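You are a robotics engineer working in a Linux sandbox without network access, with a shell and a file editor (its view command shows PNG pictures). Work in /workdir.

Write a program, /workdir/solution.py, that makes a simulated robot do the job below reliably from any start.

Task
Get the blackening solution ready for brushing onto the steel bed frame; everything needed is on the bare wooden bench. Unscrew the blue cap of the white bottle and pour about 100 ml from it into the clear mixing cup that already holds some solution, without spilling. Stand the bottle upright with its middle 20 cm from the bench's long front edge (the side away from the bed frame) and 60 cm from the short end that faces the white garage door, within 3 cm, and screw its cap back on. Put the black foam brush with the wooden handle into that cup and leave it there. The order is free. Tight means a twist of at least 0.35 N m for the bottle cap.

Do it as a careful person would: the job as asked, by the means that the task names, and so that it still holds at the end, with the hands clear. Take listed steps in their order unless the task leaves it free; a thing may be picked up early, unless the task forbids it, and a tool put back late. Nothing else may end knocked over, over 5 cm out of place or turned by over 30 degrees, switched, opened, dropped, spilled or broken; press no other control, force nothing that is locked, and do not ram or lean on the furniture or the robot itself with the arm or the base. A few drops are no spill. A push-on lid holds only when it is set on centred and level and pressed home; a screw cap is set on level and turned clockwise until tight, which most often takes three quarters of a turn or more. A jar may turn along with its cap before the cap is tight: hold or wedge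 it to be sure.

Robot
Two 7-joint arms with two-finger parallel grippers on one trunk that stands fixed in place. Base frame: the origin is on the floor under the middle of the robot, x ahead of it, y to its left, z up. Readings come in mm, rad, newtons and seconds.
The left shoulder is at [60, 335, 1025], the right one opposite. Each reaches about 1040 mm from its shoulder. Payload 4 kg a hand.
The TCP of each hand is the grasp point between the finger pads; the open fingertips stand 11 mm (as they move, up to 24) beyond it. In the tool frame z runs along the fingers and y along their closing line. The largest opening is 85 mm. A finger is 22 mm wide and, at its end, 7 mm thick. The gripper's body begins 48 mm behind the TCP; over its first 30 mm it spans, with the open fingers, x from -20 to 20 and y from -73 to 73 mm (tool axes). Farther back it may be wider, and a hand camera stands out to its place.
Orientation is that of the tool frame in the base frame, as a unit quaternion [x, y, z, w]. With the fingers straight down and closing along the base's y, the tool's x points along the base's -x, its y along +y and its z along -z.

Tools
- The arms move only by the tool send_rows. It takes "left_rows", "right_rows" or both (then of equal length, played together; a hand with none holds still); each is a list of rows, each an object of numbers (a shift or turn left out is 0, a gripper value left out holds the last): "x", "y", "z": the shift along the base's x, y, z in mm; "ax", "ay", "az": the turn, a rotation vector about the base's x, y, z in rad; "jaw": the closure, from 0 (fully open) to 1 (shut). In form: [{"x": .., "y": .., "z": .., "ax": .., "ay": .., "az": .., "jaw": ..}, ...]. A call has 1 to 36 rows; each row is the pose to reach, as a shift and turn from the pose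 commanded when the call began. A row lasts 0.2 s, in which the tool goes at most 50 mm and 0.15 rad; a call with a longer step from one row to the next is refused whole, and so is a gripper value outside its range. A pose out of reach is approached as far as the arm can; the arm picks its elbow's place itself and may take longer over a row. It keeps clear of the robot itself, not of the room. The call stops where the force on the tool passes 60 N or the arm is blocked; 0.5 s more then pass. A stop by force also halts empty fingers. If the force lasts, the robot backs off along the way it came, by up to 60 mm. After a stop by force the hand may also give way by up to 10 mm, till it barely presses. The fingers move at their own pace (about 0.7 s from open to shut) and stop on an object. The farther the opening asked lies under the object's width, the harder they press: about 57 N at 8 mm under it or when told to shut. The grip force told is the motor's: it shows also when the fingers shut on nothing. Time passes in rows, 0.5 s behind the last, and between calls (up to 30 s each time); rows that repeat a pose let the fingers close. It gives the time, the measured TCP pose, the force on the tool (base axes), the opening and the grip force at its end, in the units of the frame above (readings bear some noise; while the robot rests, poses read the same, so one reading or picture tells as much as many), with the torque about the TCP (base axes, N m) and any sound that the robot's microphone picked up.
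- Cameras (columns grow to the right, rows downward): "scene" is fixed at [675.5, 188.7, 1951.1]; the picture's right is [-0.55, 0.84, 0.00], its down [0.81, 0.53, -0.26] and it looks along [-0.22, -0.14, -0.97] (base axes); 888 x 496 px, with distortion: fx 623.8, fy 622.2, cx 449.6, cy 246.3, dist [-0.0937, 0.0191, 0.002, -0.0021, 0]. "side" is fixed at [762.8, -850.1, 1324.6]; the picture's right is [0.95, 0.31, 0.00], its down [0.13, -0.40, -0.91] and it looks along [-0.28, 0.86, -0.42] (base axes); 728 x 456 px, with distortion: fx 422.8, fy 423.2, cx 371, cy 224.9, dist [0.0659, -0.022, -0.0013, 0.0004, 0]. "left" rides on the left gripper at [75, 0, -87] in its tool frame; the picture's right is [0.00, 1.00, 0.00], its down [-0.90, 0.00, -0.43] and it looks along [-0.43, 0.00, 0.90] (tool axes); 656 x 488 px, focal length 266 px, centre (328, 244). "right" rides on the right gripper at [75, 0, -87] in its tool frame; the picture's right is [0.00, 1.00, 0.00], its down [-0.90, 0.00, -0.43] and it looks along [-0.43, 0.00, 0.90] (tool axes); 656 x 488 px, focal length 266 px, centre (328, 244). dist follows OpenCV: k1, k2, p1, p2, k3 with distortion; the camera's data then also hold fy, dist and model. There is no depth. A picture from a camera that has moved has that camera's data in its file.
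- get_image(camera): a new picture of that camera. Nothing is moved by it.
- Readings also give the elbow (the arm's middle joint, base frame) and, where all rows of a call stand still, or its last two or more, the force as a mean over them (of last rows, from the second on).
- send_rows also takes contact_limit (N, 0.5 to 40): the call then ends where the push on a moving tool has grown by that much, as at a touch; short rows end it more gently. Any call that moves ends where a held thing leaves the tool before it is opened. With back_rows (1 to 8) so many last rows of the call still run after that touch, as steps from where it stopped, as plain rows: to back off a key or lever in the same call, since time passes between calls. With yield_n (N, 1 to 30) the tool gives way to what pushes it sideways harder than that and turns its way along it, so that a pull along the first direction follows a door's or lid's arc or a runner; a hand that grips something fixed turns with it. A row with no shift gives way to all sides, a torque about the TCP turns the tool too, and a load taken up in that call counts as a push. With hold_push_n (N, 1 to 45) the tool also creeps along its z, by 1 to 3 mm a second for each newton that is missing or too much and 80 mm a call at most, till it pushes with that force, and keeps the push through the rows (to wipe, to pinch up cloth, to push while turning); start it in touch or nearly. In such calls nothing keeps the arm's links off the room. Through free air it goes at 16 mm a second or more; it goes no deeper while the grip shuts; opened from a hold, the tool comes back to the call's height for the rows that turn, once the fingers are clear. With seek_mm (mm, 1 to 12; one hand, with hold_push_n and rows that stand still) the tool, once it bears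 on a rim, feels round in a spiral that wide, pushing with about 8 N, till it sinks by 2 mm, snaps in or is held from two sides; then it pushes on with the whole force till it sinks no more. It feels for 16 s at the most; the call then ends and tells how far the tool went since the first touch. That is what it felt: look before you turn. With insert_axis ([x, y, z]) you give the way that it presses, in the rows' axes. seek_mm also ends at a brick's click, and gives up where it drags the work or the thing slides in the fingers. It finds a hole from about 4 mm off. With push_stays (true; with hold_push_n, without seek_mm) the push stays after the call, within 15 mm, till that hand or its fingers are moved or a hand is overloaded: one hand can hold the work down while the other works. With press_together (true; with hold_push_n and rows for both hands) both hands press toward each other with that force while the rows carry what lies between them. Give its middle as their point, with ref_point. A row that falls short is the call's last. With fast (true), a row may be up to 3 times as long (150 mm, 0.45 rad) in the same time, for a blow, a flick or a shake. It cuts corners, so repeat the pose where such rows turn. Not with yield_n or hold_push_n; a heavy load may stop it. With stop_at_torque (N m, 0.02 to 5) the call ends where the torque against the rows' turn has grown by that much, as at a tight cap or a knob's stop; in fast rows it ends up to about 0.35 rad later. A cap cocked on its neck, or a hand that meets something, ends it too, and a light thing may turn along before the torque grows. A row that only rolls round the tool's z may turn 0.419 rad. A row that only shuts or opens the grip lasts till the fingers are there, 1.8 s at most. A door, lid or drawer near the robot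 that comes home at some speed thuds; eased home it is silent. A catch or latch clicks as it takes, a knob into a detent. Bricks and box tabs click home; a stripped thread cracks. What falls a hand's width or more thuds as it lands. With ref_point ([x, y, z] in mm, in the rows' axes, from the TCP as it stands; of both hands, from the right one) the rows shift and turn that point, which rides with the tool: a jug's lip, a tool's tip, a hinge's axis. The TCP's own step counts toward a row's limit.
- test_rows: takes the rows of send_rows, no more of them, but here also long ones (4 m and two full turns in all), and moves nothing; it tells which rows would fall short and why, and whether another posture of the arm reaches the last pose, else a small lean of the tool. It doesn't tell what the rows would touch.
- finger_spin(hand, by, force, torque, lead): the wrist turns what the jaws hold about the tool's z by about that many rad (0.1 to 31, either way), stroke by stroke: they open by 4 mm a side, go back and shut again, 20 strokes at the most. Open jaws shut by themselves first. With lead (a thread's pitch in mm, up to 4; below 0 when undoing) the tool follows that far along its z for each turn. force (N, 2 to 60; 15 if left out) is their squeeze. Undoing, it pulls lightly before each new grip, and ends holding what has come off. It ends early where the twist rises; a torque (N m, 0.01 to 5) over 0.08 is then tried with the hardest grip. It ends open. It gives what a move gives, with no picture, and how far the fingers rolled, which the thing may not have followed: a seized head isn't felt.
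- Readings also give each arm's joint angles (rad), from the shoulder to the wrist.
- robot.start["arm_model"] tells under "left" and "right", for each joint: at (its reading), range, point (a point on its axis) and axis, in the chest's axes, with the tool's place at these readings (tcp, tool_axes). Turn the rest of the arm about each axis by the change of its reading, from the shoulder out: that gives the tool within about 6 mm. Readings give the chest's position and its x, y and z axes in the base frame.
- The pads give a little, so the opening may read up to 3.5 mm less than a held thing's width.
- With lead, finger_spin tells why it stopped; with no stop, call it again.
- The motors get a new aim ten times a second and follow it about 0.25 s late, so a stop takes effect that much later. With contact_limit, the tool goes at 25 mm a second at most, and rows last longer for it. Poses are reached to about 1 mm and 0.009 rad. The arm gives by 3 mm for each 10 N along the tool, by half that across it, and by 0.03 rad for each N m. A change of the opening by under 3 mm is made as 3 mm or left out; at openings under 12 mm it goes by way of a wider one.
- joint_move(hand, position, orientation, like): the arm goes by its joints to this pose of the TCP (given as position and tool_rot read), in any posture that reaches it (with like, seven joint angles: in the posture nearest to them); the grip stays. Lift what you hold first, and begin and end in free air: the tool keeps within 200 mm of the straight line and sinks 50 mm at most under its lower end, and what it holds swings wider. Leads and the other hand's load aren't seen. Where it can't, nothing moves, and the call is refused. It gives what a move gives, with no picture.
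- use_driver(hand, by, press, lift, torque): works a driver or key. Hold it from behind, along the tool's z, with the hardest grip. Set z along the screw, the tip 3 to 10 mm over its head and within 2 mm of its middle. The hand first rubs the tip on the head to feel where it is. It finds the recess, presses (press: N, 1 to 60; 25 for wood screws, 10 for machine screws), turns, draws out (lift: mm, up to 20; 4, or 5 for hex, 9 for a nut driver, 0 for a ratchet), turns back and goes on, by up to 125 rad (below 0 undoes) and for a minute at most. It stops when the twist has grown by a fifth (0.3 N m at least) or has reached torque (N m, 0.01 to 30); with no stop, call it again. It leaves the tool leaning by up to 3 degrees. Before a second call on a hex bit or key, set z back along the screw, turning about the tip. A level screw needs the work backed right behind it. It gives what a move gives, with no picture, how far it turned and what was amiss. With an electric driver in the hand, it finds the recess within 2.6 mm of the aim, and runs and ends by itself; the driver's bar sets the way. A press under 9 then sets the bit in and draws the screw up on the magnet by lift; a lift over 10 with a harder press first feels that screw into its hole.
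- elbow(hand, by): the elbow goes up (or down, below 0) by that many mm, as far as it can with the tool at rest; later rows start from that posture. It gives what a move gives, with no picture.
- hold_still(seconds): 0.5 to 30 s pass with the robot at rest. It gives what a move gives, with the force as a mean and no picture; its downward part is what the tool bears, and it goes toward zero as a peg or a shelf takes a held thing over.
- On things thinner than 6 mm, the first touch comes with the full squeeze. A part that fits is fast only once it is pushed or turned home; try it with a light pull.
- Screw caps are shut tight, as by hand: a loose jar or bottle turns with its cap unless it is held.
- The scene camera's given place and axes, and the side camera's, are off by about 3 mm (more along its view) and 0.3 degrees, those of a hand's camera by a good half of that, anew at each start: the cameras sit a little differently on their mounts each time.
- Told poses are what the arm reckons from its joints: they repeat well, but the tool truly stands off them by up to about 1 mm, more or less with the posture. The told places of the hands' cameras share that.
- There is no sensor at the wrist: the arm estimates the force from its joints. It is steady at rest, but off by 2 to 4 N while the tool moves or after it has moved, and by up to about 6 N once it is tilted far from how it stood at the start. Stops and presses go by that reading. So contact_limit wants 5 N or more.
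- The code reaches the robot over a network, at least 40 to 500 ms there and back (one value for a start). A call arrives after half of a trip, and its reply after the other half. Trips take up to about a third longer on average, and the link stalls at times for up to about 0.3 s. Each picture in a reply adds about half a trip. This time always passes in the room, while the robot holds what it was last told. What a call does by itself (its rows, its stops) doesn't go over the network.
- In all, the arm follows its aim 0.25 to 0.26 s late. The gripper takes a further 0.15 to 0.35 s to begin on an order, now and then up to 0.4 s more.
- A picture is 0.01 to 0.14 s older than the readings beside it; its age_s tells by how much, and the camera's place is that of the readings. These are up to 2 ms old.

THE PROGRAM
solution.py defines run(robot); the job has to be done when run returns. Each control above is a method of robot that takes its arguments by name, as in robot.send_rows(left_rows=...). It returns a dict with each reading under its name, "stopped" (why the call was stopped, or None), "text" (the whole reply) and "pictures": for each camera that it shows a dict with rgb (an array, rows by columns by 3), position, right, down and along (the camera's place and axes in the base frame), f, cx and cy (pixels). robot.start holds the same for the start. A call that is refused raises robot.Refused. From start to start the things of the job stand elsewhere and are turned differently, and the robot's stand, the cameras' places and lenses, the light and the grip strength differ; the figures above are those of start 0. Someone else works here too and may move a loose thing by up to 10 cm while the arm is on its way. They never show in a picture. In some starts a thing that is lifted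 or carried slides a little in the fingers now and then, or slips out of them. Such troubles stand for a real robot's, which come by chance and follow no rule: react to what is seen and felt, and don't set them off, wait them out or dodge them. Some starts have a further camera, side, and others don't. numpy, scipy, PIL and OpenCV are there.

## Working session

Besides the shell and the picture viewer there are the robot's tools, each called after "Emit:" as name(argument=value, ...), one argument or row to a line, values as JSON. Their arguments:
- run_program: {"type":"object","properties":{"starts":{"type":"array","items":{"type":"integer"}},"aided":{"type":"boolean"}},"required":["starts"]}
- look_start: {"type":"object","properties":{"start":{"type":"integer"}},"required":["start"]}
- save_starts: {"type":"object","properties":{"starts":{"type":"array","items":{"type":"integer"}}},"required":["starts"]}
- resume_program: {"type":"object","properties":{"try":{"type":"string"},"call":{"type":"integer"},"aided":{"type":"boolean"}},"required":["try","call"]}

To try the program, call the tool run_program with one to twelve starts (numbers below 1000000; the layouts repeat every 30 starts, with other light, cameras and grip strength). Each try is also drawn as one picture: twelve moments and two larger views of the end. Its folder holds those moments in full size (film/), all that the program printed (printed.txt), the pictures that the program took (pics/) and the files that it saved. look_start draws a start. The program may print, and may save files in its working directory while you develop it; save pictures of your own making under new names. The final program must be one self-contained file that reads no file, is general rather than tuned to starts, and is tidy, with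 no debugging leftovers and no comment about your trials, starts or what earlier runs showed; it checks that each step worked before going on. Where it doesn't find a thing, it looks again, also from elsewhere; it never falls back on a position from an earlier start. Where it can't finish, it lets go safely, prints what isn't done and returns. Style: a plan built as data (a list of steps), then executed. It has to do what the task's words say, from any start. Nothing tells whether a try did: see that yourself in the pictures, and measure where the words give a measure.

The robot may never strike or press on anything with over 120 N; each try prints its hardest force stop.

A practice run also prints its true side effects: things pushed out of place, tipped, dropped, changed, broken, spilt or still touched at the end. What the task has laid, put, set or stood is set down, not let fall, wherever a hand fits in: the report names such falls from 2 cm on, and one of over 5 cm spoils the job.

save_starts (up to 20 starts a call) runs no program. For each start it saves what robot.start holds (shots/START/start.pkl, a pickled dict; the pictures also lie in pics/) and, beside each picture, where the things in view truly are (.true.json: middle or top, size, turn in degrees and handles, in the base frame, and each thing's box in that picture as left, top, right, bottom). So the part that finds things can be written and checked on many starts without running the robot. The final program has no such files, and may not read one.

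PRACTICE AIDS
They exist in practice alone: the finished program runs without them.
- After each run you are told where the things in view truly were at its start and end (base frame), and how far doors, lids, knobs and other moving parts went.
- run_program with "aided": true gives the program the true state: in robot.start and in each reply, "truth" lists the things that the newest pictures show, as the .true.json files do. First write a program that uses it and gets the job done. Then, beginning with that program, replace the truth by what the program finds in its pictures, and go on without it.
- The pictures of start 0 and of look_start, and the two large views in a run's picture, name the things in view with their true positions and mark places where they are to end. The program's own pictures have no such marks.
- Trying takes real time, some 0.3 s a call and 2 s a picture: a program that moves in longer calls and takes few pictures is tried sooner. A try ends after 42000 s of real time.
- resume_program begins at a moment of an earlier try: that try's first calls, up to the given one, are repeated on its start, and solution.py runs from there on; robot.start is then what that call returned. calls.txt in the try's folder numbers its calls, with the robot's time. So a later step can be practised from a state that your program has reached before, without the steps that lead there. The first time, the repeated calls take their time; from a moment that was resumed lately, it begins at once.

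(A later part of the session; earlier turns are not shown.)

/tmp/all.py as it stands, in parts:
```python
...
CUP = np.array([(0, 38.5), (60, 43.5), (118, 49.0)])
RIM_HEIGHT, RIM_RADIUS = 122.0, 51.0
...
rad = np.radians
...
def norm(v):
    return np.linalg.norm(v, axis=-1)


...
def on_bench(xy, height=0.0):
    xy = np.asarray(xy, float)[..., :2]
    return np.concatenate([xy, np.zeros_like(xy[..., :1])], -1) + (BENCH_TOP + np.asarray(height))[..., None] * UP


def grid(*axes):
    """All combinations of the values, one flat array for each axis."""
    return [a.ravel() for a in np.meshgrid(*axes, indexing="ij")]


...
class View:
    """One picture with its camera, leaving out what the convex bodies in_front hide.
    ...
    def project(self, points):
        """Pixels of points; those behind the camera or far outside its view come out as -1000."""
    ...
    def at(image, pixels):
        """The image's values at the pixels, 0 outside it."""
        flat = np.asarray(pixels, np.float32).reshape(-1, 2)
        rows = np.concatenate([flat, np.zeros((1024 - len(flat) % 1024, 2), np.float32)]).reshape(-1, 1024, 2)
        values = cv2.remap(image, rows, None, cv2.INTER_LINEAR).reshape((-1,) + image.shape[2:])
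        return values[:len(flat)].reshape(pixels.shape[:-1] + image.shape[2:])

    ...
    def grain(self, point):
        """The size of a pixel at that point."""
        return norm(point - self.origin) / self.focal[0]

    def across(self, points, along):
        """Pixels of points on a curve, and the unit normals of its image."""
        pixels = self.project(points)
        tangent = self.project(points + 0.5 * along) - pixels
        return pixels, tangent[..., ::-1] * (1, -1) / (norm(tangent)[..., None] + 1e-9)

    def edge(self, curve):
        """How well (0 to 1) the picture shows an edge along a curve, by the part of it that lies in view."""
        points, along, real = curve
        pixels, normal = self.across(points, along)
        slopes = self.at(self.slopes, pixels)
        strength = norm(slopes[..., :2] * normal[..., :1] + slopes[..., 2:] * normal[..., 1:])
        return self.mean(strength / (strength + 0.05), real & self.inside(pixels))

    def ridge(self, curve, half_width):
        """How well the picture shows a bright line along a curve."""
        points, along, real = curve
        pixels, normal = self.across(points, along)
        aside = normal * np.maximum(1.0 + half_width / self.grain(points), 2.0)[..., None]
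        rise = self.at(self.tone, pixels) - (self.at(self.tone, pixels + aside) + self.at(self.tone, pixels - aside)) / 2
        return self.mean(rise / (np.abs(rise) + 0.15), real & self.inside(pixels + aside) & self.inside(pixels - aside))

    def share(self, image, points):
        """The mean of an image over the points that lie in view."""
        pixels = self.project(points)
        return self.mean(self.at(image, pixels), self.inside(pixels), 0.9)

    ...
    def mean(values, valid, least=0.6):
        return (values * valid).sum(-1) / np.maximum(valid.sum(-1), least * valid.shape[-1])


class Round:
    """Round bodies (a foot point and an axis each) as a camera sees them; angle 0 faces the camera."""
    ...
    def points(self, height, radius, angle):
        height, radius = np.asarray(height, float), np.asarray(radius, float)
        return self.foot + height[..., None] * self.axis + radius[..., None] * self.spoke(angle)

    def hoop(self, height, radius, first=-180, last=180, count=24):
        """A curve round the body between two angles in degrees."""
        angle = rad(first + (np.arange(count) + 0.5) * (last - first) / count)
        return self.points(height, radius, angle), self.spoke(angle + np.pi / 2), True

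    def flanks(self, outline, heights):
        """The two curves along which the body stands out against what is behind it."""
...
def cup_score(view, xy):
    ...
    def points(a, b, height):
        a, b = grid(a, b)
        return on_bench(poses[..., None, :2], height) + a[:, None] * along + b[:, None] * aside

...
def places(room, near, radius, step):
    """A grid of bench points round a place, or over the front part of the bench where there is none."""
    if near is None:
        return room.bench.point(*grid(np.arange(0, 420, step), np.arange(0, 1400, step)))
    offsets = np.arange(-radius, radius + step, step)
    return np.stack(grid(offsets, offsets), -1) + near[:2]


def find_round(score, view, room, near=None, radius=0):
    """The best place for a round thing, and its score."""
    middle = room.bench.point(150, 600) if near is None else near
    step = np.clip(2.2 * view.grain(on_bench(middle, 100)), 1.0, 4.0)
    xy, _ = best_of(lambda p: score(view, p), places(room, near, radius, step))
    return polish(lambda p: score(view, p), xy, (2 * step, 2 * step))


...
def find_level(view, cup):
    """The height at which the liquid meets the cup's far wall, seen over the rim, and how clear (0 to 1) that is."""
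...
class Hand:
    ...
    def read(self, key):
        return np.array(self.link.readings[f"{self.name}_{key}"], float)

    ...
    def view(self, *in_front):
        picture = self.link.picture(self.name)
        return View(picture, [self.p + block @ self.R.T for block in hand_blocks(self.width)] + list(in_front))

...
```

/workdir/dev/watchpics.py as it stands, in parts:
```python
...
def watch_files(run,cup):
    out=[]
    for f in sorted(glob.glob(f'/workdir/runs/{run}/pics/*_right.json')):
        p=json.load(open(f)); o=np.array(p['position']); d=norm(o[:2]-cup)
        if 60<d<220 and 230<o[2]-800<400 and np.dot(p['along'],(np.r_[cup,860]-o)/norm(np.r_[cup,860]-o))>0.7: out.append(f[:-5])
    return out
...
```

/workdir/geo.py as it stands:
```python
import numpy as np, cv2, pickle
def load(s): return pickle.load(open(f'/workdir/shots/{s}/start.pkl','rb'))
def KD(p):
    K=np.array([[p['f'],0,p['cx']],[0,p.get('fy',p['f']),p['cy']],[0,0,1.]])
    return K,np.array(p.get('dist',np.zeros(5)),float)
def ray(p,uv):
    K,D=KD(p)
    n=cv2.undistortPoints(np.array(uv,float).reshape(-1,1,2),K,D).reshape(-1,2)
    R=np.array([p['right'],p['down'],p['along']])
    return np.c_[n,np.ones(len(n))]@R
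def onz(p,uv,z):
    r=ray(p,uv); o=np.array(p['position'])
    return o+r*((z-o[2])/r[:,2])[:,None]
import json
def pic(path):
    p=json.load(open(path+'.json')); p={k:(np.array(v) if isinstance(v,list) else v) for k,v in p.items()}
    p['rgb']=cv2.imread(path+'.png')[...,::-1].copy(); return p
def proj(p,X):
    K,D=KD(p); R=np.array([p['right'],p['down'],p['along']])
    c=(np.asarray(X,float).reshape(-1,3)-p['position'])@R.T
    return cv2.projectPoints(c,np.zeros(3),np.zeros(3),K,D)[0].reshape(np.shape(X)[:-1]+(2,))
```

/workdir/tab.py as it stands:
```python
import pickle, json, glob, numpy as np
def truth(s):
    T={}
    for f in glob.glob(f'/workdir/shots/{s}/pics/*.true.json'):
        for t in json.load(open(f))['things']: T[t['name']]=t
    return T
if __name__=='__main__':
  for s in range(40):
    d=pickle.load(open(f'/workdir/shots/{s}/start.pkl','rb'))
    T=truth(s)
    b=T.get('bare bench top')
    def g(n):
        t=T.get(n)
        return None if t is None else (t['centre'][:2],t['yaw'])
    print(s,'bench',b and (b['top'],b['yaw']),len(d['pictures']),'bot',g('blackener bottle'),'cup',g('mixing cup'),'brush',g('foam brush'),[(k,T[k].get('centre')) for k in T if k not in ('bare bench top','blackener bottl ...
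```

```bash
cd /workdir && cat dev/lib.py dev/ed.py dev/watchpics.py dev/crop.py dev/mont.py dev/p1.py dev/p4.py; ls runs; ls runs/007_start3 runs/007_start3/pics | head -80
```

```text
import sys, glob, json, pickle, time; sys.path.insert(0,'/workdir')
_src=''.join(open(f).read() for f in sorted(glob.glob('/workdir/src/*.py')))
open('/tmp/all.py','w').write(_src)
exec(compile(_src,'/tmp/all.py','exec'))
from geo import load, pic
from tab import truth
np.set_printoptions(precision=2,suppress=True,linewidth=170)
def sub(path, old, new, count=1):
    path='/workdir/src/'+path; s=open(path).read(); assert s.count(old)>=1, (path, old[:60]); open(path,'w').write(s.replace(old,new,count))
def cut(path, a, b, new):
    path='/workdir/src/'+path; s=open(path).read(); i=s.index(a); j=s.index(b,i) if b else len(s); open(path,'w').write(s[:i]+new+s[j:])
# right-camera pictures taken from a watch pose, per run
from lib import *
def watch_files(run,cup):
    out=[]
    for f in sorted(glob.glob(f'/workdir/runs/{run}/pics/*_right.json')):
        p=json.load(open(f)); o=np.array(p['position']); d=norm(o[:2]-cup)
        if 60<d<220 and 230<o[2]-800<400 and np.dot(p['along'],(np.r_[cup,860]-o)/norm(np.r_[cup,860]-o))>0.7: out.append(f[:-5])
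    return out
if __name__=='__main__':
    from crop import crops
    out=[]
    for s in range(12):
        c=np.array(truth(s)['mixing cup']['centre'][:2]); fs=watch_files(f'007_start{s}',c)
        crops(fs[:1],(*c,880),half=95,out=320,cols=1,name='/tmp/c.png'); out.append(cv2.imread('/tmp/c.png'))
    cv2.imwrite('/workdir/pics/z.png',np.vstack([np.hstack(out[i:i+4]) for i in range(0,12,4)]))
import sys; sys.path.insert(0,'/workdir')
import cv2, numpy as np, glob
from geo import pic, proj
def crops(files, X, half=70, out=260, cols=5, upright=True, name='/workdir/pics/z.png'):
    ims=[]
    for f in files:
        f=f[:-4] if f.endswith('.png') else f
        p=pic(f); X=np.array(X,float); u=proj(p,X); v=proj(p,X+[0,0,5]); d=v-u
        ang=np.degrees(np.arctan2(d[0],-d[1])) if upright else 0
        h=half*p['f']/np.linalg.norm(X-p['position'])
        M=cv2.getRotationMatrix2D((float(u[0]),float(u[1])),ang,out/2/h); M[:,2]+=out/2-u
        im=cv2.warpAffine(p['rgb'][...,::-1].copy(),M,(out,out),flags=cv2.INTER_CUBIC)
        cv2.putText(im,f.split('/')[-1],(3,14),0,0.45,(0,255,255),1); ims.append(im)
    while len(ims)%cols: ims.append(np.zeros_like(ims[0]))
    cv2.imwrite(name,np.vstack([np.hstack(ims[i:i+cols]) for i in range(0,len(ims),cols)]))
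if __name__=='__main__':
    run,cam,a,b=sys.argv[1:5]; X=eval(sys.argv[5]); kw=eval('dict(%s)'%(sys.argv[6] if len(sys.argv)>6 else ''))
    fs=[f for f in sorted(glob.glob(f'/workdir/runs/{run}/pics/*_{cam}.png')) if int(a)<=int(f.split('/')[-1][:3])<=int(b)]
    crops(fs,X,**kw)
import sys, cv2, numpy as np
def mont(files,out,cols=3,size=(656,488)):
    ims=[]
    for f in files:
        im=cv2.imread(f); s=min(size[0]/im.shape[1],size[1]/im.shape[0])
        im=cv2.resize(im,None,fx=s,fy=s,interpolation=cv2.INTER_AREA)
        c=np.zeros((size[1],size[0],3),np.uint8); c[:im.shape[0],:im.shape[1]]=im[:size[1],:size[0]]
        cv2.putText(c,f.split('/')[-1][:-4],(5,18),0,0.6,(0,255,255),2); ims.append(c)
    while len(ims)%cols: ims.append(np.zeros_like(ims[0]))
    cv2.imwrite(out,np.vstack([np.hstack(ims[i:i+cols]) for i in range(0,len(ims),cols)]))
if __name__=='__main__': mont(sys.argv[2:],'/workdir/pics/z.png',int(sys.argv[1]))
# offline planner test on saved starts
from lib import *
class Fake:
    class Refused(Exception): pass
    def __init__(s,d): s.start=d
    def get_image(s,camera): return {'pictures':s.start['pictures']}
def put(hand,p,R,width=None):
    q,e,_=hand.arm.solve(p,R); r=hand.link.readings
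    r[hand.name+'_position']=p; r[hand.name+'_tool_rot']=Rotation.from_matrix(R).as_quat(); r[hand.name+'_joint angles']=q; r[hand.name+'_elbow']=e
    if width is not None: r[hand.name+'_grip_width']=width
def trav(hand,p,R):
    c=hand.plan_travel(p,R); dq=np.abs(np.diff(np.vstack([hand.read('joint angles'),c[3]]),axis=0)).max(1).sum(); put(hand,p,R); return '%.1f(%d,%d,%.1f%s)'%(*c[:3],dq,'v'*(len(c[3])-1))
def park(h): return trav(h,h.rest,h.upright(h.rest,np.clip(h.read('joint angles')[6],-2.4,2.4)))
import lib; lib.note=lambda *a:None
def setup(s):
    d=load(s); job=Job(Fake(d)); job.link.readings=dict(d); job.survey(); return job
if __name__=='__main__':
  for s in map(int,sys.argv[1:]):
    t=time.time(); job=setup(s); L,Rr=job.hands; room=job.room; out=['%2d'%s]
    try:
        out+=[park(Rr)]; yaws,costs=side_costs(L,room.bottle); k=cheapest(costs+np.abs(yaws-rad(-35))/8,'take'); yaw=yaws[k]
        out+=['take %.0f %.1f'%(np.degrees(yaw),costs[k]),trav(L,*side_approach(room.bottle,yaw,STAND_OFF))]
        put(L,*side_approach(room.bottle,yaw,0.),68.5); job.set_grip(SIDE_GRIP); place=job.bottle_place()
        c=work_costs(L,Rr,place[None])[0]; out+=['here %.1f'%c]
        if c>=0.9:
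            place,p,R=plan_work_spot(L,Rr,job.grip,place); put(L,p[-1],R[-1]); out+=['->%d,%d,%d %.1f lift %d'%(*place[:2],np.degrees(place[3]),work_costs(L,Rr,place[None])[0],p[0,2]-883)]
        over=on_bench(place,CAP_TOP+CAP_LOOK); out+=[trav(Rr,over,Rr.upright(over,0.54))]; Rr.load=CAP_BALLS; put(Rr,over,Rr.upright(over,0),33); out+=[park(Rr)]
        lib.note=lambda *a:out.append(' '.join(map(str,a)))
        yaw,side,way,watch=plan_pour(L,Rr,job.grip,job.bottle_place(),[]); lib.note=lambda *a:None
        put(L,way[0][-1],way[1][-1]); eye=watch[0]+watch[1]@CAMERA_AT
        out+=['eye %d %d'%(norm(eye[:2]-room.cup),eye[2]-800),trav(Rr,*watch),park(Rr)]
        place,p,R=plan_work_spot(L,Rr,job.grip,job.bottle_place()); put(L,p[-1],R[-1]); out+=['->%d,%d,%d %.1f'%(*place[:2],np.degrees(place[3]),work_costs(L,Rr,place[None])[0])]
        Rr.load=NO_BALLS
        goal=room.bench.point(200.,600.); yaws,costs=side_costs(L,goal); ends=np.c_[np.tile(goal,(len(yaws),1)),0*yaws,yaws]
        e,p,R=first_carry(L,job.grip,place,ends,costs+np.abs(yaws-place[3])/8,Rr.balls,'goal'); out+=['\n      goal gap %d yaw %d lift %d'%(standing_gap(room,goal),np.degrees(e[3]),p[0,2]-883)]
        job.set_grip(None); room.bottle=goal; put(L,*side_approach(goal,e[3],STAND_OFF),85); out+=[park(L)]
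        lib.note=lambda *a:out.append(' '.join(map(str,a)))
        for _ in range(2):
            hand,grip,stop=plan_pick(job.hands,room.brush)
            if stop is None: break
            room.brush=stop
        lib.note=lambda *a:None
        p,R=grip.tool(*lying(room.brush)); out+=[trav(hand,p-100*R[:,2],R)]; put(hand,p+35*UP,R,11); hand.load=grip.load(BRUSH_BALLS); room.brush=None
        c,yaw,lean=(v[0] for v in plan_dip(hand,grip[None])); out+=['dip %.1f %d %d'%(c,np.degrees(yaw),np.degrees(lean)),trav(hand,*dip_poses(grip,room.cup,yaw,lean,HIGH_CARRY))]
        hand.load=NO_BALLS; put(hand,*dip_poses(grip,room.cup,yaw,lean,70),64); out+=[park(hand)]
    except Trouble as e: out+=['TROUBLE',str(e)]
    print(*out,'t%.0f'%(time.time()-t),flush=True)
# offline pour planner test
from p1 import *
for s in map(int,sys.argv[1:]):
    t=time.time(); job=setup(s); L,Rr=job.hands; room=job.room; out=['%2d'%s]
    try:
        park(Rr); yaws,costs=side_costs(L,room.bottle); k=cheapest(costs+np.abs(yaws-rad(-35))/8,'take'); yaw=yaws[k]
        put(L,*side_approach(room.bottle,yaw,0.),68.5); job.set_grip(SIDE_GRIP); place=job.bottle_place()
        if work_costs(L,Rr,place[None])[0]>=0.9:
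            place,p,R=plan_work_spot(L,Rr,job.grip,place); put(L,p[-1],R[-1])
        over=on_bench(place,CAP_TOP+CAP_LOOK); Rr.load=CAP_BALLS; put(Rr,over,Rr.upright(over,2.6),33); out+=[park(Rr)]
        lib.note=lambda *a:out.append(' '.join(map(str,a)))
        t=time.time(); yaw,side,way,watch=plan_pour(L,Rr,job.grip,job.bottle_place(),[]); lib.note=lambda *a:None; out+=['t%.1f'%(time.time()-t)]
        put(L,way[0][-1],way[1][-1]); out+=[trav(Rr,*watch),park(Rr)]
    except Trouble as e: out+=['TROUBLE',str(e)]
    print(*out,flush=True)
003_start4
004_start0
005_start0
006_start0
006_start3
007_start0
007_start1
007_start10
007_start11
007_start2
007_start3
007_start4
007_start5
007_start6
007_start7
007_start8
007_start9
runs/007_start3:
calls.txt
film
film.png
pics
printed.txt
solution.py

runs/007_start3/pics:
000_left.json
000_left.png
000_right.json
000_right.png
000_scene.json
000_scene.png
000_side.json
000_side.png
001_scene.json
001_scene.png
002_left.json
002_left.png
003_right.json
003_right.png
011_scene.json
011_scene.png
012_left.json
012_left.png
014_left.json
014_left.png
018_left.json
018_left.png
019_scene.json
019_scene.png
023_left.json
023_left.png
030_left.json
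030_left.png
031_left.json
031_left.png
037_right.json
037_right.png
040_right.json
040_right.png
046_right.json
046_right.png
050_right.json
050_right.png
051_scene.json
051_scene.png
056_left.json
056_left.png
065_right.json
065_right.png
070_scene.json
070_scene.png
071_left.json
071_left.png
072_right.json
072_right.png
073_scene.json
073_scene.png
074_scene.json
074_scene.png
077_left.json
077_left.png
083_right.json
083_right.png
088_scene.json
088_scene.png
089_left.json
089_left.png
090_right.json
090_right.png
091_scene.json
091_scene.png
092_scene.json
092_scene.png
095_left.json
095_left.png
101_right.json
```

```bash
cd /workdir && cat runs/007_start11/printed.txt | cut -c1-220; head -30 runs/007_start11/calls.txt | cut -c1-200
```

```text
    t 0 ===== find the bench and the things on it
    bench [458.19 598.48] -0.0021136779605034055
    t 0 cup far [621.99 502.92] 0.70
    t 0 bottle far [504.32  21.96] 0.79
    t 0 brush far [ 605.51 -372.3     1.27] 0.88
    t 0 ===== unscrew the cap
    right travel [ 365.1 -545.  1155. ] cost 0.30 0.0 0.0 1 [-0.61  0.14 -0.    1.36 -0.    1.64  2.39]
    left travel [483.48 140.14 883.  ] cost 0.61 0.0 50.0 1 [-0.28  0.83  0.    2.07  1.73 -1.38 -0.24]
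    t 19 cup far [621.89 502.87] 0.71
    t 19 bottle close [503.47  20.26] 0.64
    t 22 bottle close [503.59  18.86] 0.68
    work cost here inf [504.23  19.76   0.2   -1.39]
    t 26 cup far [621.89 502.87] 0.71
    t 26 brush far [ 605.51 -372.06    1.27] 0.88
    work spot [551.82 -51.72  -0.    -1.4 ]
    cap seen at [  0.58  -1.42 157.47] 0.86
    right travel [ 551.37  -52.79 1062.  ] cost 0.40 0.0 0.0 1 [ 0.51  0.64 -0.    0.91 -0.    1.6   0.53]
    top [548.75 -53.6 ] 0.85 [551.37 -52.79]
    top [549.38 -54.84] 0.77 [551.37 -52.79]
    spin {'by': -14.0, 'torque': 1.5, 'lead': -3.0} [551.  -54.3 990. ] 32.9 [ 0.21  0.74 -0.65  1.1   0.43  1.44  2.53] fingers rolled: -11.694 | strokes: 4 | stopped: it has come off its thread and is still held
    top [549.4  -55.27] 0.80 [549.07 -54.22]
    right travel [ 525.79 -536.67  950.  ] cost 0.33 50.0 0.0 1 [-0.42  0.55 -0.    1.42 -0.    1.17  2.41]
    t 113 ===== pour 100 ml into the cup
    t 113 cup far [621.89 502.87] 0.70
    pour plan cost 0.41 yaw -10 side 1 [   0.05    0.35    0.35    1.    -69.91 -103.63  320.79    0.66    0.61   -0.44]
    right travel [ 633.12  395.69 1039.47] cost 1.04 180.0 180.0 1 [ 0.97  1.   -0.    0.25  0.29  0.81  0.57]
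    t 138 cup close [617.1 500.2] 0.50
    level 22.53 clear 0.51
    t 141.4 tilt 55.9 holds 510 level 22.16 clear 0.51 ml -1.8 cup 0.51
    t 143.4 tilt 63.7 holds 482 level 22.23 clear 0.51 ml -1.5 cup 0.51
    t 145.1 tilt 68.6 holds 453 level 22.23 clear 0.51 ml -1.5 cup 0.51
    t 146.8 tilt 72.0 holds 425 level 22.24 clear 0.51 ml -1.4 cup 0.50
    t 148.3 tilt 74.2 holds 399 level 22.18 clear 0.50 ml -1.7 cup 0.49
    t 149.8 tilt 76.2 holds 371 level 22.30 clear 0.50 ml -1.1 cup 0.50
    t 151.4 tilt 78.0 holds 343 level 22.17 clear 0.51 ml -1.8 cup 0.48
    t 152.9 tilt 80.1 holds 309 level 22.25 clear 0.51 ml -1.4 cup 0.48
    t 154.4 tilt 81.4 holds 287 level 22.26 clear 0.51 ml -1.3 cup 0.46
    t 156.0 tilt 83.0 holds 261 level 22.22 clear 0.51 ml -1.5 cup 0.47
    t 157.5 tilt 84.9 holds 228 level 24.59 clear 0.46 ml 10.1 cup 0.42
    t 161.1 tilt 84.9 holds 228 level 26.70 clear 0.42 ml 20.5 cup 0.42
    t 168.6 tilt 89.6 holds 153 level 38.53 clear 0.42 ml 80.6 cup 0.41
    t 174.0 tilt 91.2 holds 127 level 45.65 clear 0.39 ml 118.2 cup 0.42
    t 178.9 tilt 0.1 holds 541 level 42.94 clear 0.45 ml 103.8 cup 0.51
    t 179 ===== screw the cap back on
    work cost here inf [629.38 571.35 147.5   -0.18]
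    right travel [ 525.79 -536.67  950.  ] cost 1.04 180.0 180.0 1 [-0.42  0.49 -0.    0.94 -0.    1.71  0.24]
    t 191 cup far [621.81 503.2 ] 0.70
    t 191 brush far [ 605.41 -372.19    1.27] 0.88
    work spot [551.82 -51.72  -0.    -0.09]
    right travel [ 551.69  -52.4  1062.  ] cost 0.47 0.0 50.0 1 [ 0.51  0.66 -0.    0.71 -0.    1.77  2.59]
    top [552.82 -52.41] 0.72 [551.69 -52.4 ]
    top [551.32 -52.25] 0.73 [552.82 -52.41]
    seek [553.6 -52.  984.6] [0.2 3.  0.5] stopped in row 3 (right hand): it sank and bears again, or is held from two sides; the commanded pose is now the measured one the first touch: [1.4, -0.8, -8.3] | chest position
    spin {'by': 14.0, 'torque': 0.55, 'lead': 3.0} [554.3 -52.3 980.3] 48.5 [ 0.55  0.68  0.07  1.1  -0.05  1.38  0.53] fingers rolled: 9.006 | strokes: 5 | stopped: the twist at the wrist rose to the torque asked for
    cap seen at [  1.96   0.22 157.57] 0.87
    right travel [ 365.1 -545.  1155. ] cost 0.34 0.0 0.0 1 [-0.61  0.14 -0.    1.36 -0.    1.64  0.51]
    t 292 ===== stand the bottle in its place
    t 292 cup far [621.81 502.96] 0.72
    t 292 brush far [ 605.51 -372.06    1.27] 0.88
    t 304 bottle close [660.97  -1.89] 0.71
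    left travel [ 365.1  545.  1155. ] cost 0.78 180.0 0.0 1 [-0.61  0.14  0.    1.36 -0.    1.64  0.09]
    t 317 ===== put the brush into the cup
    t 317 brush far [ 605.51 -372.3     1.27] 0.88
    t 317 cup far [621.81 502.96] 0.72
    t 317 bottle far [661.68   1.77] 0.80
    brush direct 0.00 right [-72.     0.    18.35] [ 0.  0. -1.] [-1. -0. -0.]
    right travel [ 583.88 -440.97  926.35] cost 0.32 0.0 0.0 1 [-0.21  0.63 -0.    1.36 -0.    1.15 -1.67]
    t 327 brush close [ 600.25 -375.47    1.26] 0.89
    t 329 brush close [ 601.6  -372.57    1.26] 0.86
    brush width 10.1 [ 580.  -440.9  826.4]
    dip 0.0 3.9793506945470716 0.0
    right travel [ 604.82  486.56 1111.5 ] cost 1.13 260.0 110.0 1 [ 1.05  1.04 -0.    0.58 -1.33 -0.22  1.32]
    joint_move refused [ 0.43  0.79  0.02  0.73 -0.66  0.75 -0.18] [ 1.05  1.04 -0.    0.58 -1.33 -0.22  1.32]
    posture off [ 1.23  1.07  0.72  0.61 -0.81  0.01  0.18] [ 1.05  1.04 -0.    0.58 -1.33 -0.22  1.32]
    t 353 cup close [637.94 532.76] 0.00
    t 353 cup far [622.88 502.3 ] 0.72
    dipped False [604.1 486.3 963.2] 10.1
    right travel [ 365.1 -545.  1155. ] cost 0.85 110.0 0.0 1 [-0.61  0.14 -0.    1.36 -0.    1.64  0.16]
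    t 375 END poured 104
1 0.2 s get_image
2 0.6 s get_image
3 1.0 s get_image
4 7.3 s joint_move
5 12.5 s joint_move
6 17.6 s joint_move
7 19.0 s send_rows
8 19.2 s get_image
9 19.7 s get_image
10 21.6 s send_rows
11 21.9 s get_image
12 23.8 s send_rows
13 26.2 s send_rows
14 26.4 s get_image
15 26.9 s get_image
16 28.8 s send_rows
17 30.7 s send_rows
18 30.9 s get_image
19 32.2 s send_rows
20 34.9 s send_rows
21 36.7 s send_rows
22 37.8 s send_rows
23 40.2 s send_rows
24 40.5 s get_image
25 40.8 s get_image
26 42.9 s send_rows
27 49.2 s joint_move
28 49.5 s get_image
29 53.3 s send_rows
30 53.6 s get_image
```

```bash
cd /workdir/dev && python3 watchpics.py && echo ok
```

```text
ok
```

View /workdir/pics/z.png

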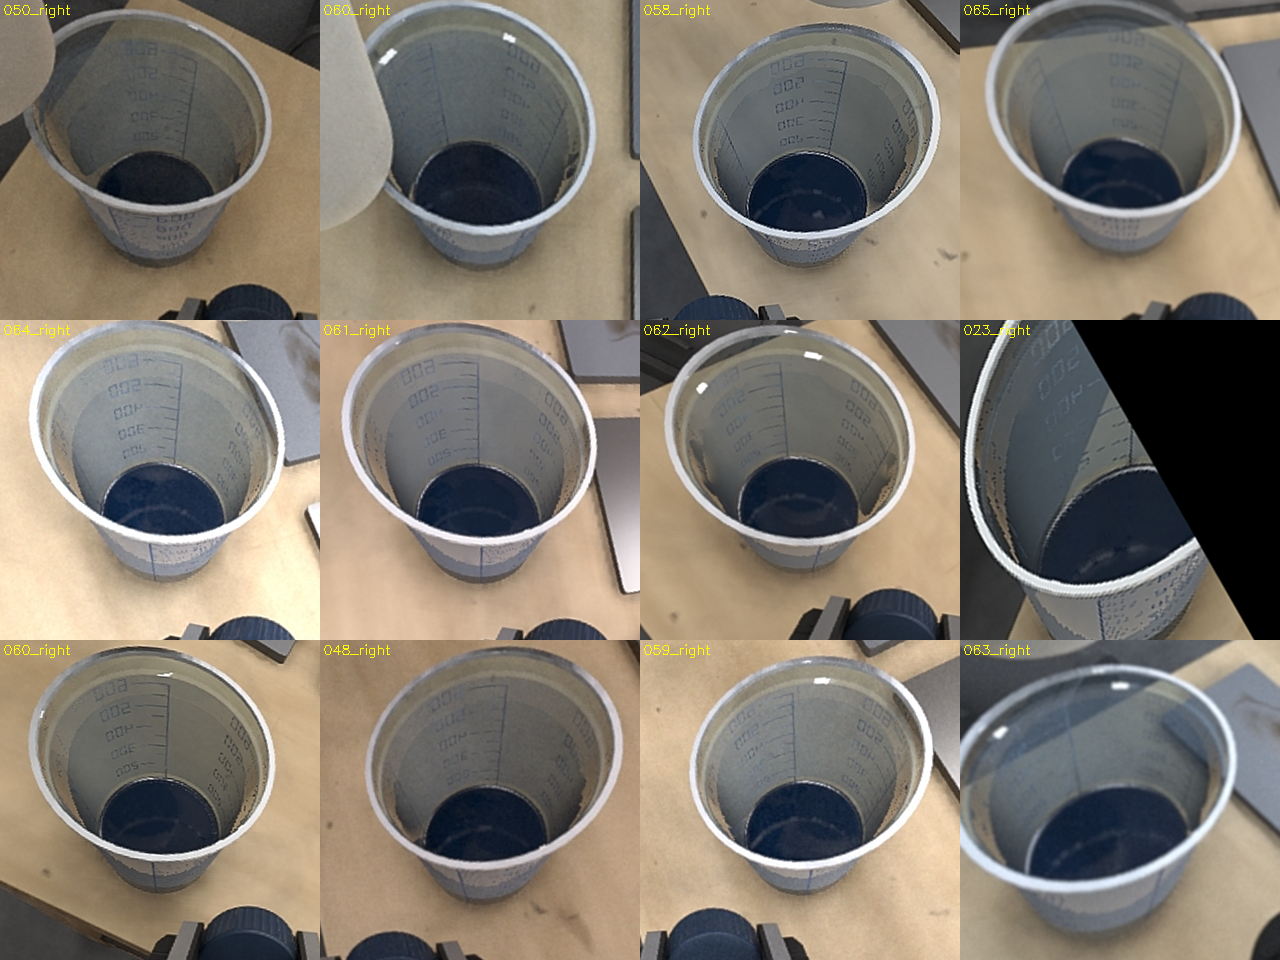

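```bash
cd /workdir/dev && cat > c1.py <<'E'
from lib import *
from watchpics import watch_files
def parts(view,xy):
    cup = Round(view, on_bench(xy))
    height, angle = grid((40, 70, 100), rad(np.arange(-40, 41, 20.0)))
    inside = cup.points(height, 0.8 * np.interp(height, *CUP.T), angle)
    cool = view.share(view.cool, inside)
    rim = view.ridge(cup.hoop(RIM_HEIGHT, RIM_RADIUS, count=36), 3.0)
    eo = view.edge(cup.hoop(RIM_HEIGHT, RIM_RADIUS+2.2, count=36))
    ei = view.edge(cup.hoop(RIM_HEIGHT, RIM_RADIUS-2.2, count=36))
    fl = view.edge(cup.flanks(CUP, np.arange(10.0, 115, 8)))
    bot= view.edge(cup.hoop(0, CUP[0, 1], -60, 60, 10))
    return cool,rim,eo,ei,fl,bot
class R_: bench=None
for s in range(12):
    c=np.array(truth(s)['mixing cup']['centre'][:2]); fs=watch_files(f'007_start{s}',c)
    for f in fs[:1]+fs[-1:]:
        v=View(pic(f)); xy,val=find_round(cup_score,v,None,c,20)
        P=places(None,c,120,2.5); vals=np.concatenate([cup_score(v,P[i:i+3000]) for i in range(0,len(P),3000)]); far=norm(P-xy)>15
        print(s,f[-9:-6],xy-c,'%.2f'%val,np.array(parts(v,xy)),'junk %.2f'%vals[far].max(),P[far][vals[far].argmax()]-c, 'lvl %.1f %.2f'%find_level(v,xy))
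E
python3 c1.py
```

```text
0 050 [-1.62  0.74] 0.63 [1.   0.63 0.67 0.59 0.67 0.69] junk 0.24 [  77.5 -110. ] lvl 25.4 0.53
0 094 [-1.85  0.99] 0.67 [1.   0.67 0.66 0.61 0.67 0.66] junk 0.32 [  77.5 -110. ] lvl 45.4 0.42
1 060 [-0.1  -0.66] 0.52 [0.79 0.62 0.61 0.64 0.69 0.67] junk 0.16 [-20.  70.] lvl 22.2 0.55
1 102 [ 0.92 -1.29] 0.51 [0.83 0.58 0.57 0.65 0.63 0.65] junk 0.19 [ 7.5 70. ] lvl 44.1 0.46
2 058 [ 0.77 -5.13] 0.55 [0.78 0.66 0.52 0.62 0.69 0.6 ] junk 0.18 [-105.  -85.] lvl 20.1 0.61
2 096 [ 0.65 -4.79] 0.55 [0.79 0.65 0.5  0.65 0.69 0.59] junk 0.19 [75. 70.] lvl 37.1 0.57
3 065 [2.56 4.27] 0.32 [0.86 0.36 0.56 0.58 0.63 0.58] junk 0.20 [ 70. 100.] lvl 25.0 0.54
3 119 [2.21 4.01] 0.33 [0.88 0.37 0.62 0.59 0.64 0.58] junk 0.20 [ 45.  112.5] lvl 25.6 0.50
4 064 [ 5.82 -1.39] 0.32 [0.87 0.36 0.51 0.51 0.51 0.57] junk 0.16 [12.5 90. ] lvl 26.2 0.47
4 110 [ 6.86 -1.01] 0.31 [0.87 0.35 0.52 0.52 0.54 0.56] junk 0.17 [95. 50.] lvl 25.1 0.41
5 061 [-0.31 -1.09] 0.30 [0.85 0.34 0.53 0.45 0.69 0.68] junk 0.17 [115.  107.5] lvl 27.2 0.59
5 135 [-0.2  -1.27] 0.23 [0.85 0.26 0.57 0.46 0.68 0.65] junk 0.22 [62.5 82.5] lvl 46.5 0.54
6 062 [2.54 2.86] 0.31 [0.78 0.36 0.56 0.53 0.65 0.61] junk 0.25 [ 72.5 105. ] lvl 23.0 0.59
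6 115 [2.36 2.92] 0.32 [0.8  0.37 0.57 0.54 0.65 0.61] junk 0.26 [ -40.  -117.5] lvl 22.9 0.60
7 023 [ 1.39 -4.69] 0.73 [1.   0.73 0.72 0.74 0.69 0.73] junk 0.17 [-97.5 -27.5] lvl 24.0 0.56
7 107 [ 1.57 -3.99] 0.69 [0.85 0.77 0.76 0.76 0.73 0.67] junk 0.24 [-2.5 65. ] lvl 39.8 0.50
8 060 [1.66 0.43] 0.25 [0.76 0.31 0.55 0.44 0.67 0.62] junk 0.20 [-90. -70.] lvl 28.8 0.52
8 113 [1.66 1.29] 0.25 [0.87 0.28 0.6  0.52 0.66 0.67] junk 0.20 [-117.5 -112.5] lvl 27.2 0.54
9 048 [-1.71 -1.61] 0.28 [0.83 0.32 0.54 0.53 0.59 0.6 ] junk 0.19 [ -55.  -112.5] lvl 26.3 0.48
9 182 [ 0.4  -2.67] 0.14 [0.   0.56 0.65 0.58 0.   0.  ] junk 0.20 [100.   82.5] lvl 41.5 0.03
10 059 [1.26 1.01] 0.48 [0.77 0.58 0.72 0.6  0.69 0.67] junk 0.26 [-80. -95.] lvl 22.2 0.60
10 099 [1.91 1.2 ] 0.51 [0.79 0.6  0.62 0.6  0.67 0.63] junk 0.26 [-80. -95.] lvl 40.8 0.50
11 063 [-3.92  1.23] 0.50 [0.76 0.61 0.56 0.65 0.61 0.5 ] junk 0.19 [ 95.  -27.5] lvl 22.5 0.51
11 179 [-1.87  0.08] 0.14 [0.   0.58 0.68 0.62 0.01 0.  ] junk 0.19 [105.  -42.5] lvl 45.7 0.12
```

```bash
cd /workdir/dev && cat > c2.py <<'E'
from lib import *
from watchpics import watch_files
def band(self,curve,half_width):
    points, along, real = curve
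    pixels, normal = self.across(points, along)
    aside = normal * (half_width / self.grain(points))[..., None]
    strength=[]
    for side in (pixels-aside,pixels+aside):
        slopes=self.at(self.slopes,side)
        s=norm(slopes[..., :2] * normal[..., :1] + slopes[..., 2:] * normal[..., 1:])
        strength.append(s/(s+0.08))
    return self.mean(np.sqrt(strength[0]*strength[1]), self.inside(pixels + aside) & self.inside(pixels - aside))
def sc(view,xy,hw=2.4):
    cup = Round(view, on_bench(xy))
    height, angle = grid((60, 80, 100), rad(np.arange(140, 221, 20.0)))
    wall = view.share(1-view.wood, cup.points(height, np.interp(height, *CUP.T), angle))
    hoop=cup.hoop(RIM_HEIGHT, RIM_RADIUS, count=36)
    rim = band(view,hoop,hw)
    fl = view.edge(cup.flanks(CUP, np.arange(10.0, 60, 5)))
    return wall*(0.6*rim+0.25*view.ridge(hoop,3.0)+0.3*fl)
for s in range(12):
    c=np.array(truth(s)['mixing cup']['centre'][:2]); fs=watch_files(f'007_start{s}',c)
    for f in fs[:1]+fs[len(fs)//2:][:1]:
        v=View(pic(f)); xy,val=find_round(sc,v,None,c,20); xy0,_=find_round(cup_score,v,None,c,20)
        P=places(None,c,120,2.5); vals=np.concatenate([sc(v,P[i:i+3000]) for i in range(0,len(P),3000)]); far=norm(P-xy)>15
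        h=Round(v,on_bench(xy)).hoop(RIM_HEIGHT,RIM_RADIUS,count=36)
        print(s,f[-9:-6],xy-c,xy-xy0,'%.2f'%val,np.array([band(v,h,w) for w in (1.5,2,2.5,3,3.5)]),'junk %.2f'%vals[far].max(),P[far][vals[far].argmax()]-c, 'lvl %.1f %.2f'%find_level(v,xy))
E
python3 c2.py
```

```text
0 050 [-1.57  0.24] [ 0.05 -0.51] 0.67 [0.49 0.5  0.51 0.47 0.41] junk 0.33 [ 2.5 20. ] lvl 26.0 0.53
0 068 [-1.55  0.13] [-0.1  -0.61] 0.72 [0.51 0.55 0.57 0.51 0.46] junk 0.33 [ 2.5 20. ] lvl 25.1 0.56
1 060 [ 0.03 -1.13] [ 0.13 -0.47] 0.70 [0.56 0.57 0.55 0.49 0.43] junk 0.33 [ 0. 15.] lvl 23.0 0.55
1 078 [ 0.3  -0.82] [-0.84  0.97] 0.58 [0.44 0.45 0.42 0.38 0.33] junk 0.33 [ 0. 15.] lvl 23.1 0.57
2 058 [-0.18 -6.12] [-0.95 -0.98] 0.68 [0.65 0.62 0.52 0.41 0.32] junk 0.34 [10.  5.] lvl 22.1 0.61
2 073 [ 0.02 -5.99] [-0.79 -1.2 ] 0.69 [0.66 0.64 0.54 0.41 0.32] junk 0.36 [12.5  7.5] lvl 22.0 0.62
3 065 [2.13 3.55] [-0.44 -0.72] 0.55 [0.5  0.49 0.47 0.42 0.37] junk 0.34 [ 5. 20.] lvl 26.2 0.52
3 101 [2.11 3.54] [-0.23 -0.39] 0.55 [0.48 0.49 0.48 0.43 0.38] junk 0.34 [10. 20.] lvl 26.6 0.49
4 064 [ 5.7  -0.07] [-0.13  1.32] 0.51 [0.45 0.47 0.45 0.39 0.31] junk 0.33 [ 5. 15.] lvl 25.1 0.52
4 096 [2.52 0.35] [-4.45  1.36] 0.51 [0.49 0.48 0.46 0.41 0.37] junk 0.35 [10. 15.] lvl 26.5 0.52
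5 061 [-0.49  0.01] [-0.17  1.1 ] 0.57 [0.51 0.5  0.46 0.39 0.36] junk 0.33 [ 2.5 17.5] lvl 25.7 0.58
5 108 [-0.05  0.19] [-0.35 -1.15] 0.56 [0.51 0.49 0.46 0.42 0.39] junk 0.34 [ 2.5 17.5] lvl 24.9 0.61
6 062 [0.67 3.26] [-1.87  0.4 ] 0.56 [0.51 0.51 0.51 0.48 0.43] junk 0.36 [12.5 12.5] lvl 24.5 0.53
6 098 [0.66 3.  ] [-1.66  0.17] 0.57 [0.5  0.51 0.51 0.48 0.45] junk 0.37 [12.5 12.5] lvl 24.5 0.54
7 023 [ 1.29 -4.83] [-0.09 -0.15] 0.41 [0.59 0.65 0.68 0.69 0.66] junk 0.31 [ -90. -115.] lvl 24.0 0.57
7 064 [ 3.55 -1.6 ] [ 1.03 -0.72] 0.79 [0.61 0.64 0.63 0.55 0.42] junk 0.35 [-40.   5.] lvl 22.2 0.58
8 060 [2.51 1.4 ] [0.84 0.96] 0.56 [0.53 0.51 0.47 0.4  0.35] junk 0.33 [-35.   -7.5] lvl 26.7 0.50
8 096 [2.11 2.29] [1.01 1.23] 0.56 [0.54 0.53 0.5  0.43 0.39] junk 0.30 [15. 10.] lvl 25.6 0.53
9 048 [ 3.42 -1.79] [ 5.12 -0.18] 0.53 [0.49 0.51 0.51 0.46 0.4 ] junk 0.34 [ 7.5 15. ] lvl 23.2 0.56
9 093 [ 3.97 -1.73] [ 5.09 -1.39] 0.53 [0.48 0.51 0.5  0.47 0.41] junk 0.33 [10.  12.5] lvl 22.8 0.54
10 059 [ 1.18 -0.08] [-0.08 -1.09] 0.72 [0.6  0.63 0.6  0.51 0.45] junk 0.34 [10.  12.5] lvl 23.7 0.60
10 075 [1.2  0.04] [-0.13 -1.01] 0.74 [0.62 0.65 0.61 0.53 0.45] junk 0.32 [-2.5 22.5] lvl 23.3 0.62
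11 063 [-3.76  0.76] [ 0.16 -0.47] 0.61 [0.45 0.45 0.49 0.48 0.46] junk 0.36 [ 5. 15.] lvl 23.1 0.53
11 083 [-3.86  0.39] [ 0.21 -0.63] 0.61 [0.48 0.49 0.5  0.48 0.47] junk 0.37 [ 5.  12.5] lvl 23.3 0.53
```

```bash
cd /workdir/dev && cat > c3.py <<'E'
exec(open('c2.py').read().split("for s in range(12)")[0])
ims=[]
for s in (2,4,9,3,6,11):
    T=truth(s)['mixing cup']; print(s,T)
    c=np.array(T['centre'][:2]); f=watch_files(f'007_start{s}',c)[0]
    p=pic(f); v=View(p); xy,val=find_round(sc,v,None,c,20); xy0,_=find_round(cup_score,v,None,c,20)
    u=v.project(on_bench(c,80)); K=3; h=72
    M=np.array([[K,0,(h-u[0])*K],[0,K,(h-u[1])*K]],float)
    im=cv2.warpAffine(p['rgb'][...,::-1].copy(),M,(2*h*K,2*h*K),flags=cv2.INTER_CUBIC)
    for q,col in ((xy,(0,0,255)),(xy0,(0,255,0))):
        r=Round(v,on_bench(q))
        for pts in (r.hoop(RIM_HEIGHT,RIM_RADIUS,count=40)[0],r.hoop(0,38.5,-70,70,10)[0]):
            for a in v.project(pts): cv2.circle(im,tuple(int(x) for x in np.round(M@np.r_[a,1])),1,col,-1)
    ims.append(im)
cv2.imwrite('/workdir/pics/z.png',np.vstack([np.hstack(ims[:3]),np.hstack(ims[3:])]))
E
python3 c3.py
```

```text
2 {'name': 'mixing cup', 'centre': [597.0, 124.0, 862.0], 'size': [101.0, 98.0, 124.0], 'yaw': -175.0, 'tilt': 0, 'foot_top_z': [800.0, 924.0], 'box': [326, 274, 396, 364]}
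4 {'name': 'mixing cup', 'centre': [696.0, 340.0, 862.0], 'size': [101.0, 98.0, 124.0], 'yaw': -150.0, 'tilt': 0, 'foot_top_z': [800.0, 924.0], 'box': [388, 308, 446, 384]}
9 {'name': 'mixing cup', 'centre': [641.0, 52.0, 862.0], 'size': [101.0, 98.0, 124.0], 'yaw': 28.0, 'tilt': 0, 'foot_top_z': [800.0, 924.0], 'box': [291, 293, 359, 384]}
3 {'name': 'mixing cup', 'centre': [682.0, 354.0, 862.0], 'size': [101.0, 98.0, 124.0], 'yaw': 3.0, 'tilt': 0, 'foot_top_z': [800.0, 924.0], 'box': [394, 305, 446, 382]}
6 {'name': 'mixing cup', 'centre': [630.0, 407.0, 862.0], 'size': [101.0, 98.0, 124.0], 'yaw': 125.0, 'tilt': 0, 'foot_top_z': [800.0, 924.0], 'box': [381, 294, 434, 365]}
11 {'name': 'mixing cup', 'centre': [621.0, 499.0, 862.0], 'size': [101.0, 98.0, 124.0], 'yaw': -131.0, 'tilt': 0, 'foot_top_z': [800.0, 924.0], 'box': [456, 268, 557, 357]}
```

View /workdir/pics/z.png

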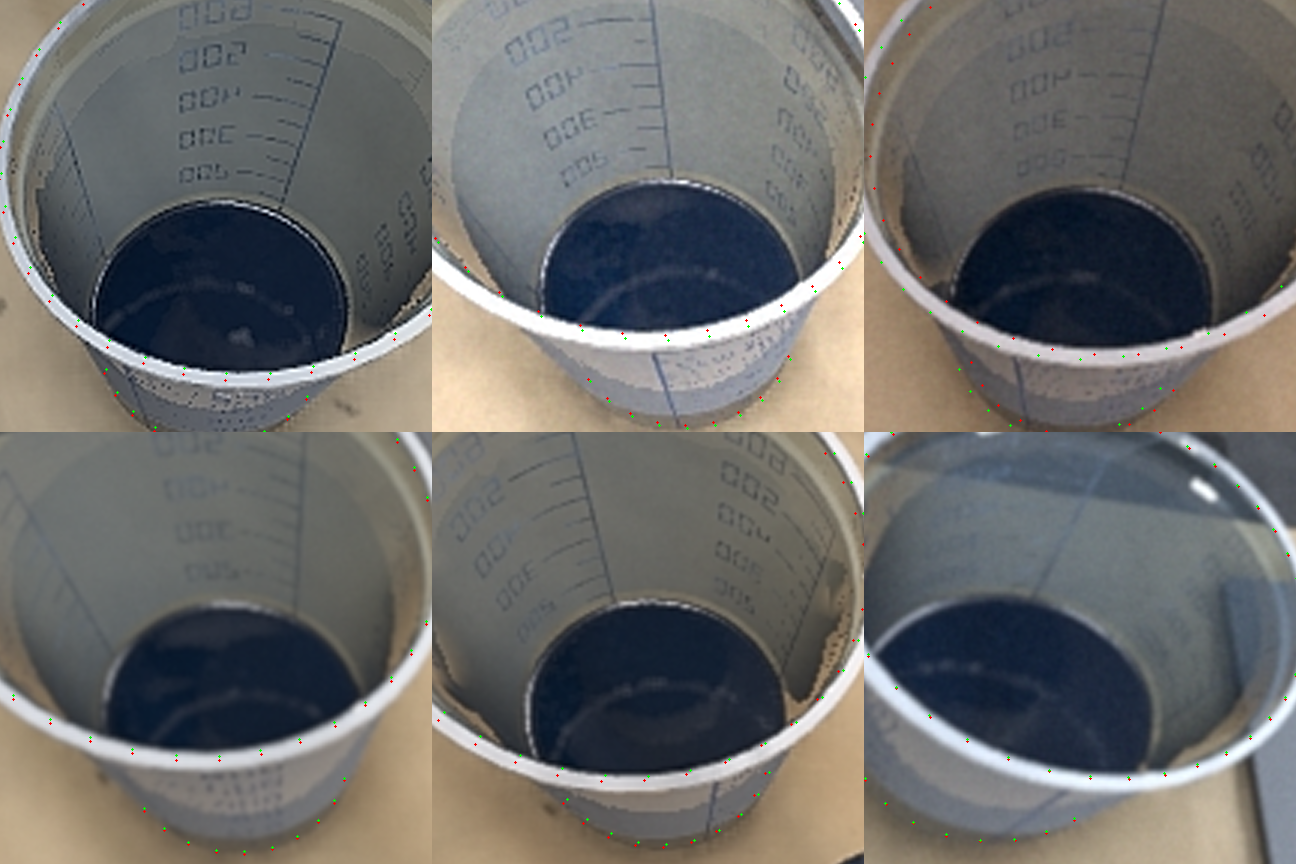

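```bash
cd /workdir/dev && cat > c4.py <<'E'
exec(open('c2.py').read().split("for s in range(12)")[0])
V=[]
for s in range(12):
    c=np.array(truth(s)['mixing cup']['centre'][:2]); fs=watch_files(f'007_start{s}',c); V.append((c,View(pic(fs[len(fs)//2 if s==7 else 0]))))
for H in (119,121,123):
  for R in (48,49,50,51):
    out=[];d=[]
    for c,v in V:
        f=lambda v,xy:(lambda h:band(v,h,2.0)+0.4*v.ridge(h,3.0))(Round(v,on_bench(xy)).hoop(H,R,count=36))
        xy,val=find_round(f,v,None,c,12); out.append(val); u=(c-v.origin[:2]); u/=norm(u); d.append(((xy-c)@u,np.cross(u,xy-c)))
    d=np.array(d); print(H,R,'%.3f'%np.mean(out),'min %.2f'%np.min(out),d.mean(0),d.std(0))
E
python3 c4.py 2>&1 | grep -v Deprec
```

```text
  xy,val=find_round(f,v,None,c,12); out.append(val); u=(c-v.origin[:2]); u/=norm(u); d.append(((xy-c)@u,np.cross(u,xy-c)))
119 48 0.590 min 0.48 [-1.66 -0.29] [4.06 1.78]
119 49 0.530 min 0.48 [-0.57 -0.87] [2.59 2.22]
119 50 0.561 min 0.50 [ 1.42 -0.66] [3.21 3.45]
119 51 0.651 min 0.54 [ 1.77 -0.5 ] [2.52 2.43]
121 48 0.558 min 0.48 [-3.33 -0.85] [1.95 2.15]
121 49 0.534 min 0.49 [-0.54 -0.56] [2.7  3.38]
121 50 0.616 min 0.53 [ 0.36 -1.12] [2.56 2.71]
121 51 0.706 min 0.57 [ 0.84 -1.07] [2.68 2.06]
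123 48 0.526 min 0.48 [-2.41 -1.58] [2.52 2.52]
123 49 0.579 min 0.51 [-1.1  -0.73] [2.8  3.14]
123 50 0.668 min 0.54 [-0.76 -0.6 ] [2.37 2.07]
123 51 0.760 min 0.61 [-0.25 -0.79] [2.49 2.01]
```

```bash
cd /workdir/dev && sed -i 's/for H in (119,121,123)/for H in (121,122.5,124,125.5)/; s/for R in (48,49,50,51)/for R in (50.5,51,51.5,52,52.5,53)/; s/np.cross(u,xy-c)/u[0]*(xy-c)[1]-u[1]*(xy-c)[0]/' c4.py && python3 c4.py 2>&1 | grep -v Deprec
```

```text
121 50.5 0.660 min 0.54 [ 0.45 -0.15] [2.49 2.29]
121 51 0.706 min 0.57 [ 0.84 -1.07] [2.68 2.06]
121 51.5 0.746 min 0.60 [ 1.   -0.77] [2.53 2.06]
121 52 0.792 min 0.62 [ 1.23 -0.52] [2.76 1.97]
121 52.5 0.801 min 0.63 [ 1.61 -0.64] [2.87 1.85]
121 53 0.783 min 0.50 [ 2.08 -0.7 ] [2.52 1.98]
122.5 50.5 0.703 min 0.57 [-0.19 -1.04] [2.63 2.06]
122.5 51 0.743 min 0.60 [ 0.03 -0.86] [2.47 1.88]
122.5 51.5 0.790 min 0.62 [ 0.25 -0.5 ] [2.74 1.94]
122.5 52 0.802 min 0.63 [ 0.58 -0.64] [2.83 1.85]
122.5 52.5 0.784 min 0.50 [ 1.06 -0.7 ] [2.49 1.98]
122.5 53 0.733 min 0.45 [ 1.04 -0.41] [3.51 1.8 ]
124 50.5 0.740 min 0.60 [-0.9  -1.05] [2.53 2.  ]
124 51 0.788 min 0.62 [-0.77 -0.56] [2.69 1.82]
124 51.5 0.803 min 0.63 [-0.43 -0.6 ] [2.78 1.81]
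124 52 0.785 min 0.49 [ 0.04 -0.73] [2.46 1.95]
124 52.5 0.732 min 0.45 [ 0.   -0.46] [3.46 1.79]
124 53 0.666 min 0.43 [ 0.56 -0.65] [2.87 2.58]
125.5 50.5 0.787 min 0.62 [-1.77 -0.39] [2.65 1.61]
125.5 51 0.804 min 0.63 [-1.43 -0.62] [2.75 1.84]
125.5 51.5 0.786 min 0.49 [-0.97 -0.69] [2.44 1.95]
125.5 52 0.732 min 0.45 [-1.03 -0.49] [3.46 1.74]
125.5 52.5 0.666 min 0.43 [-0.83 -0.31] [3.6  2.07]
125.5 53 0.580 min 0.41 [-0.2   0.47] [3.11 2.54]
```

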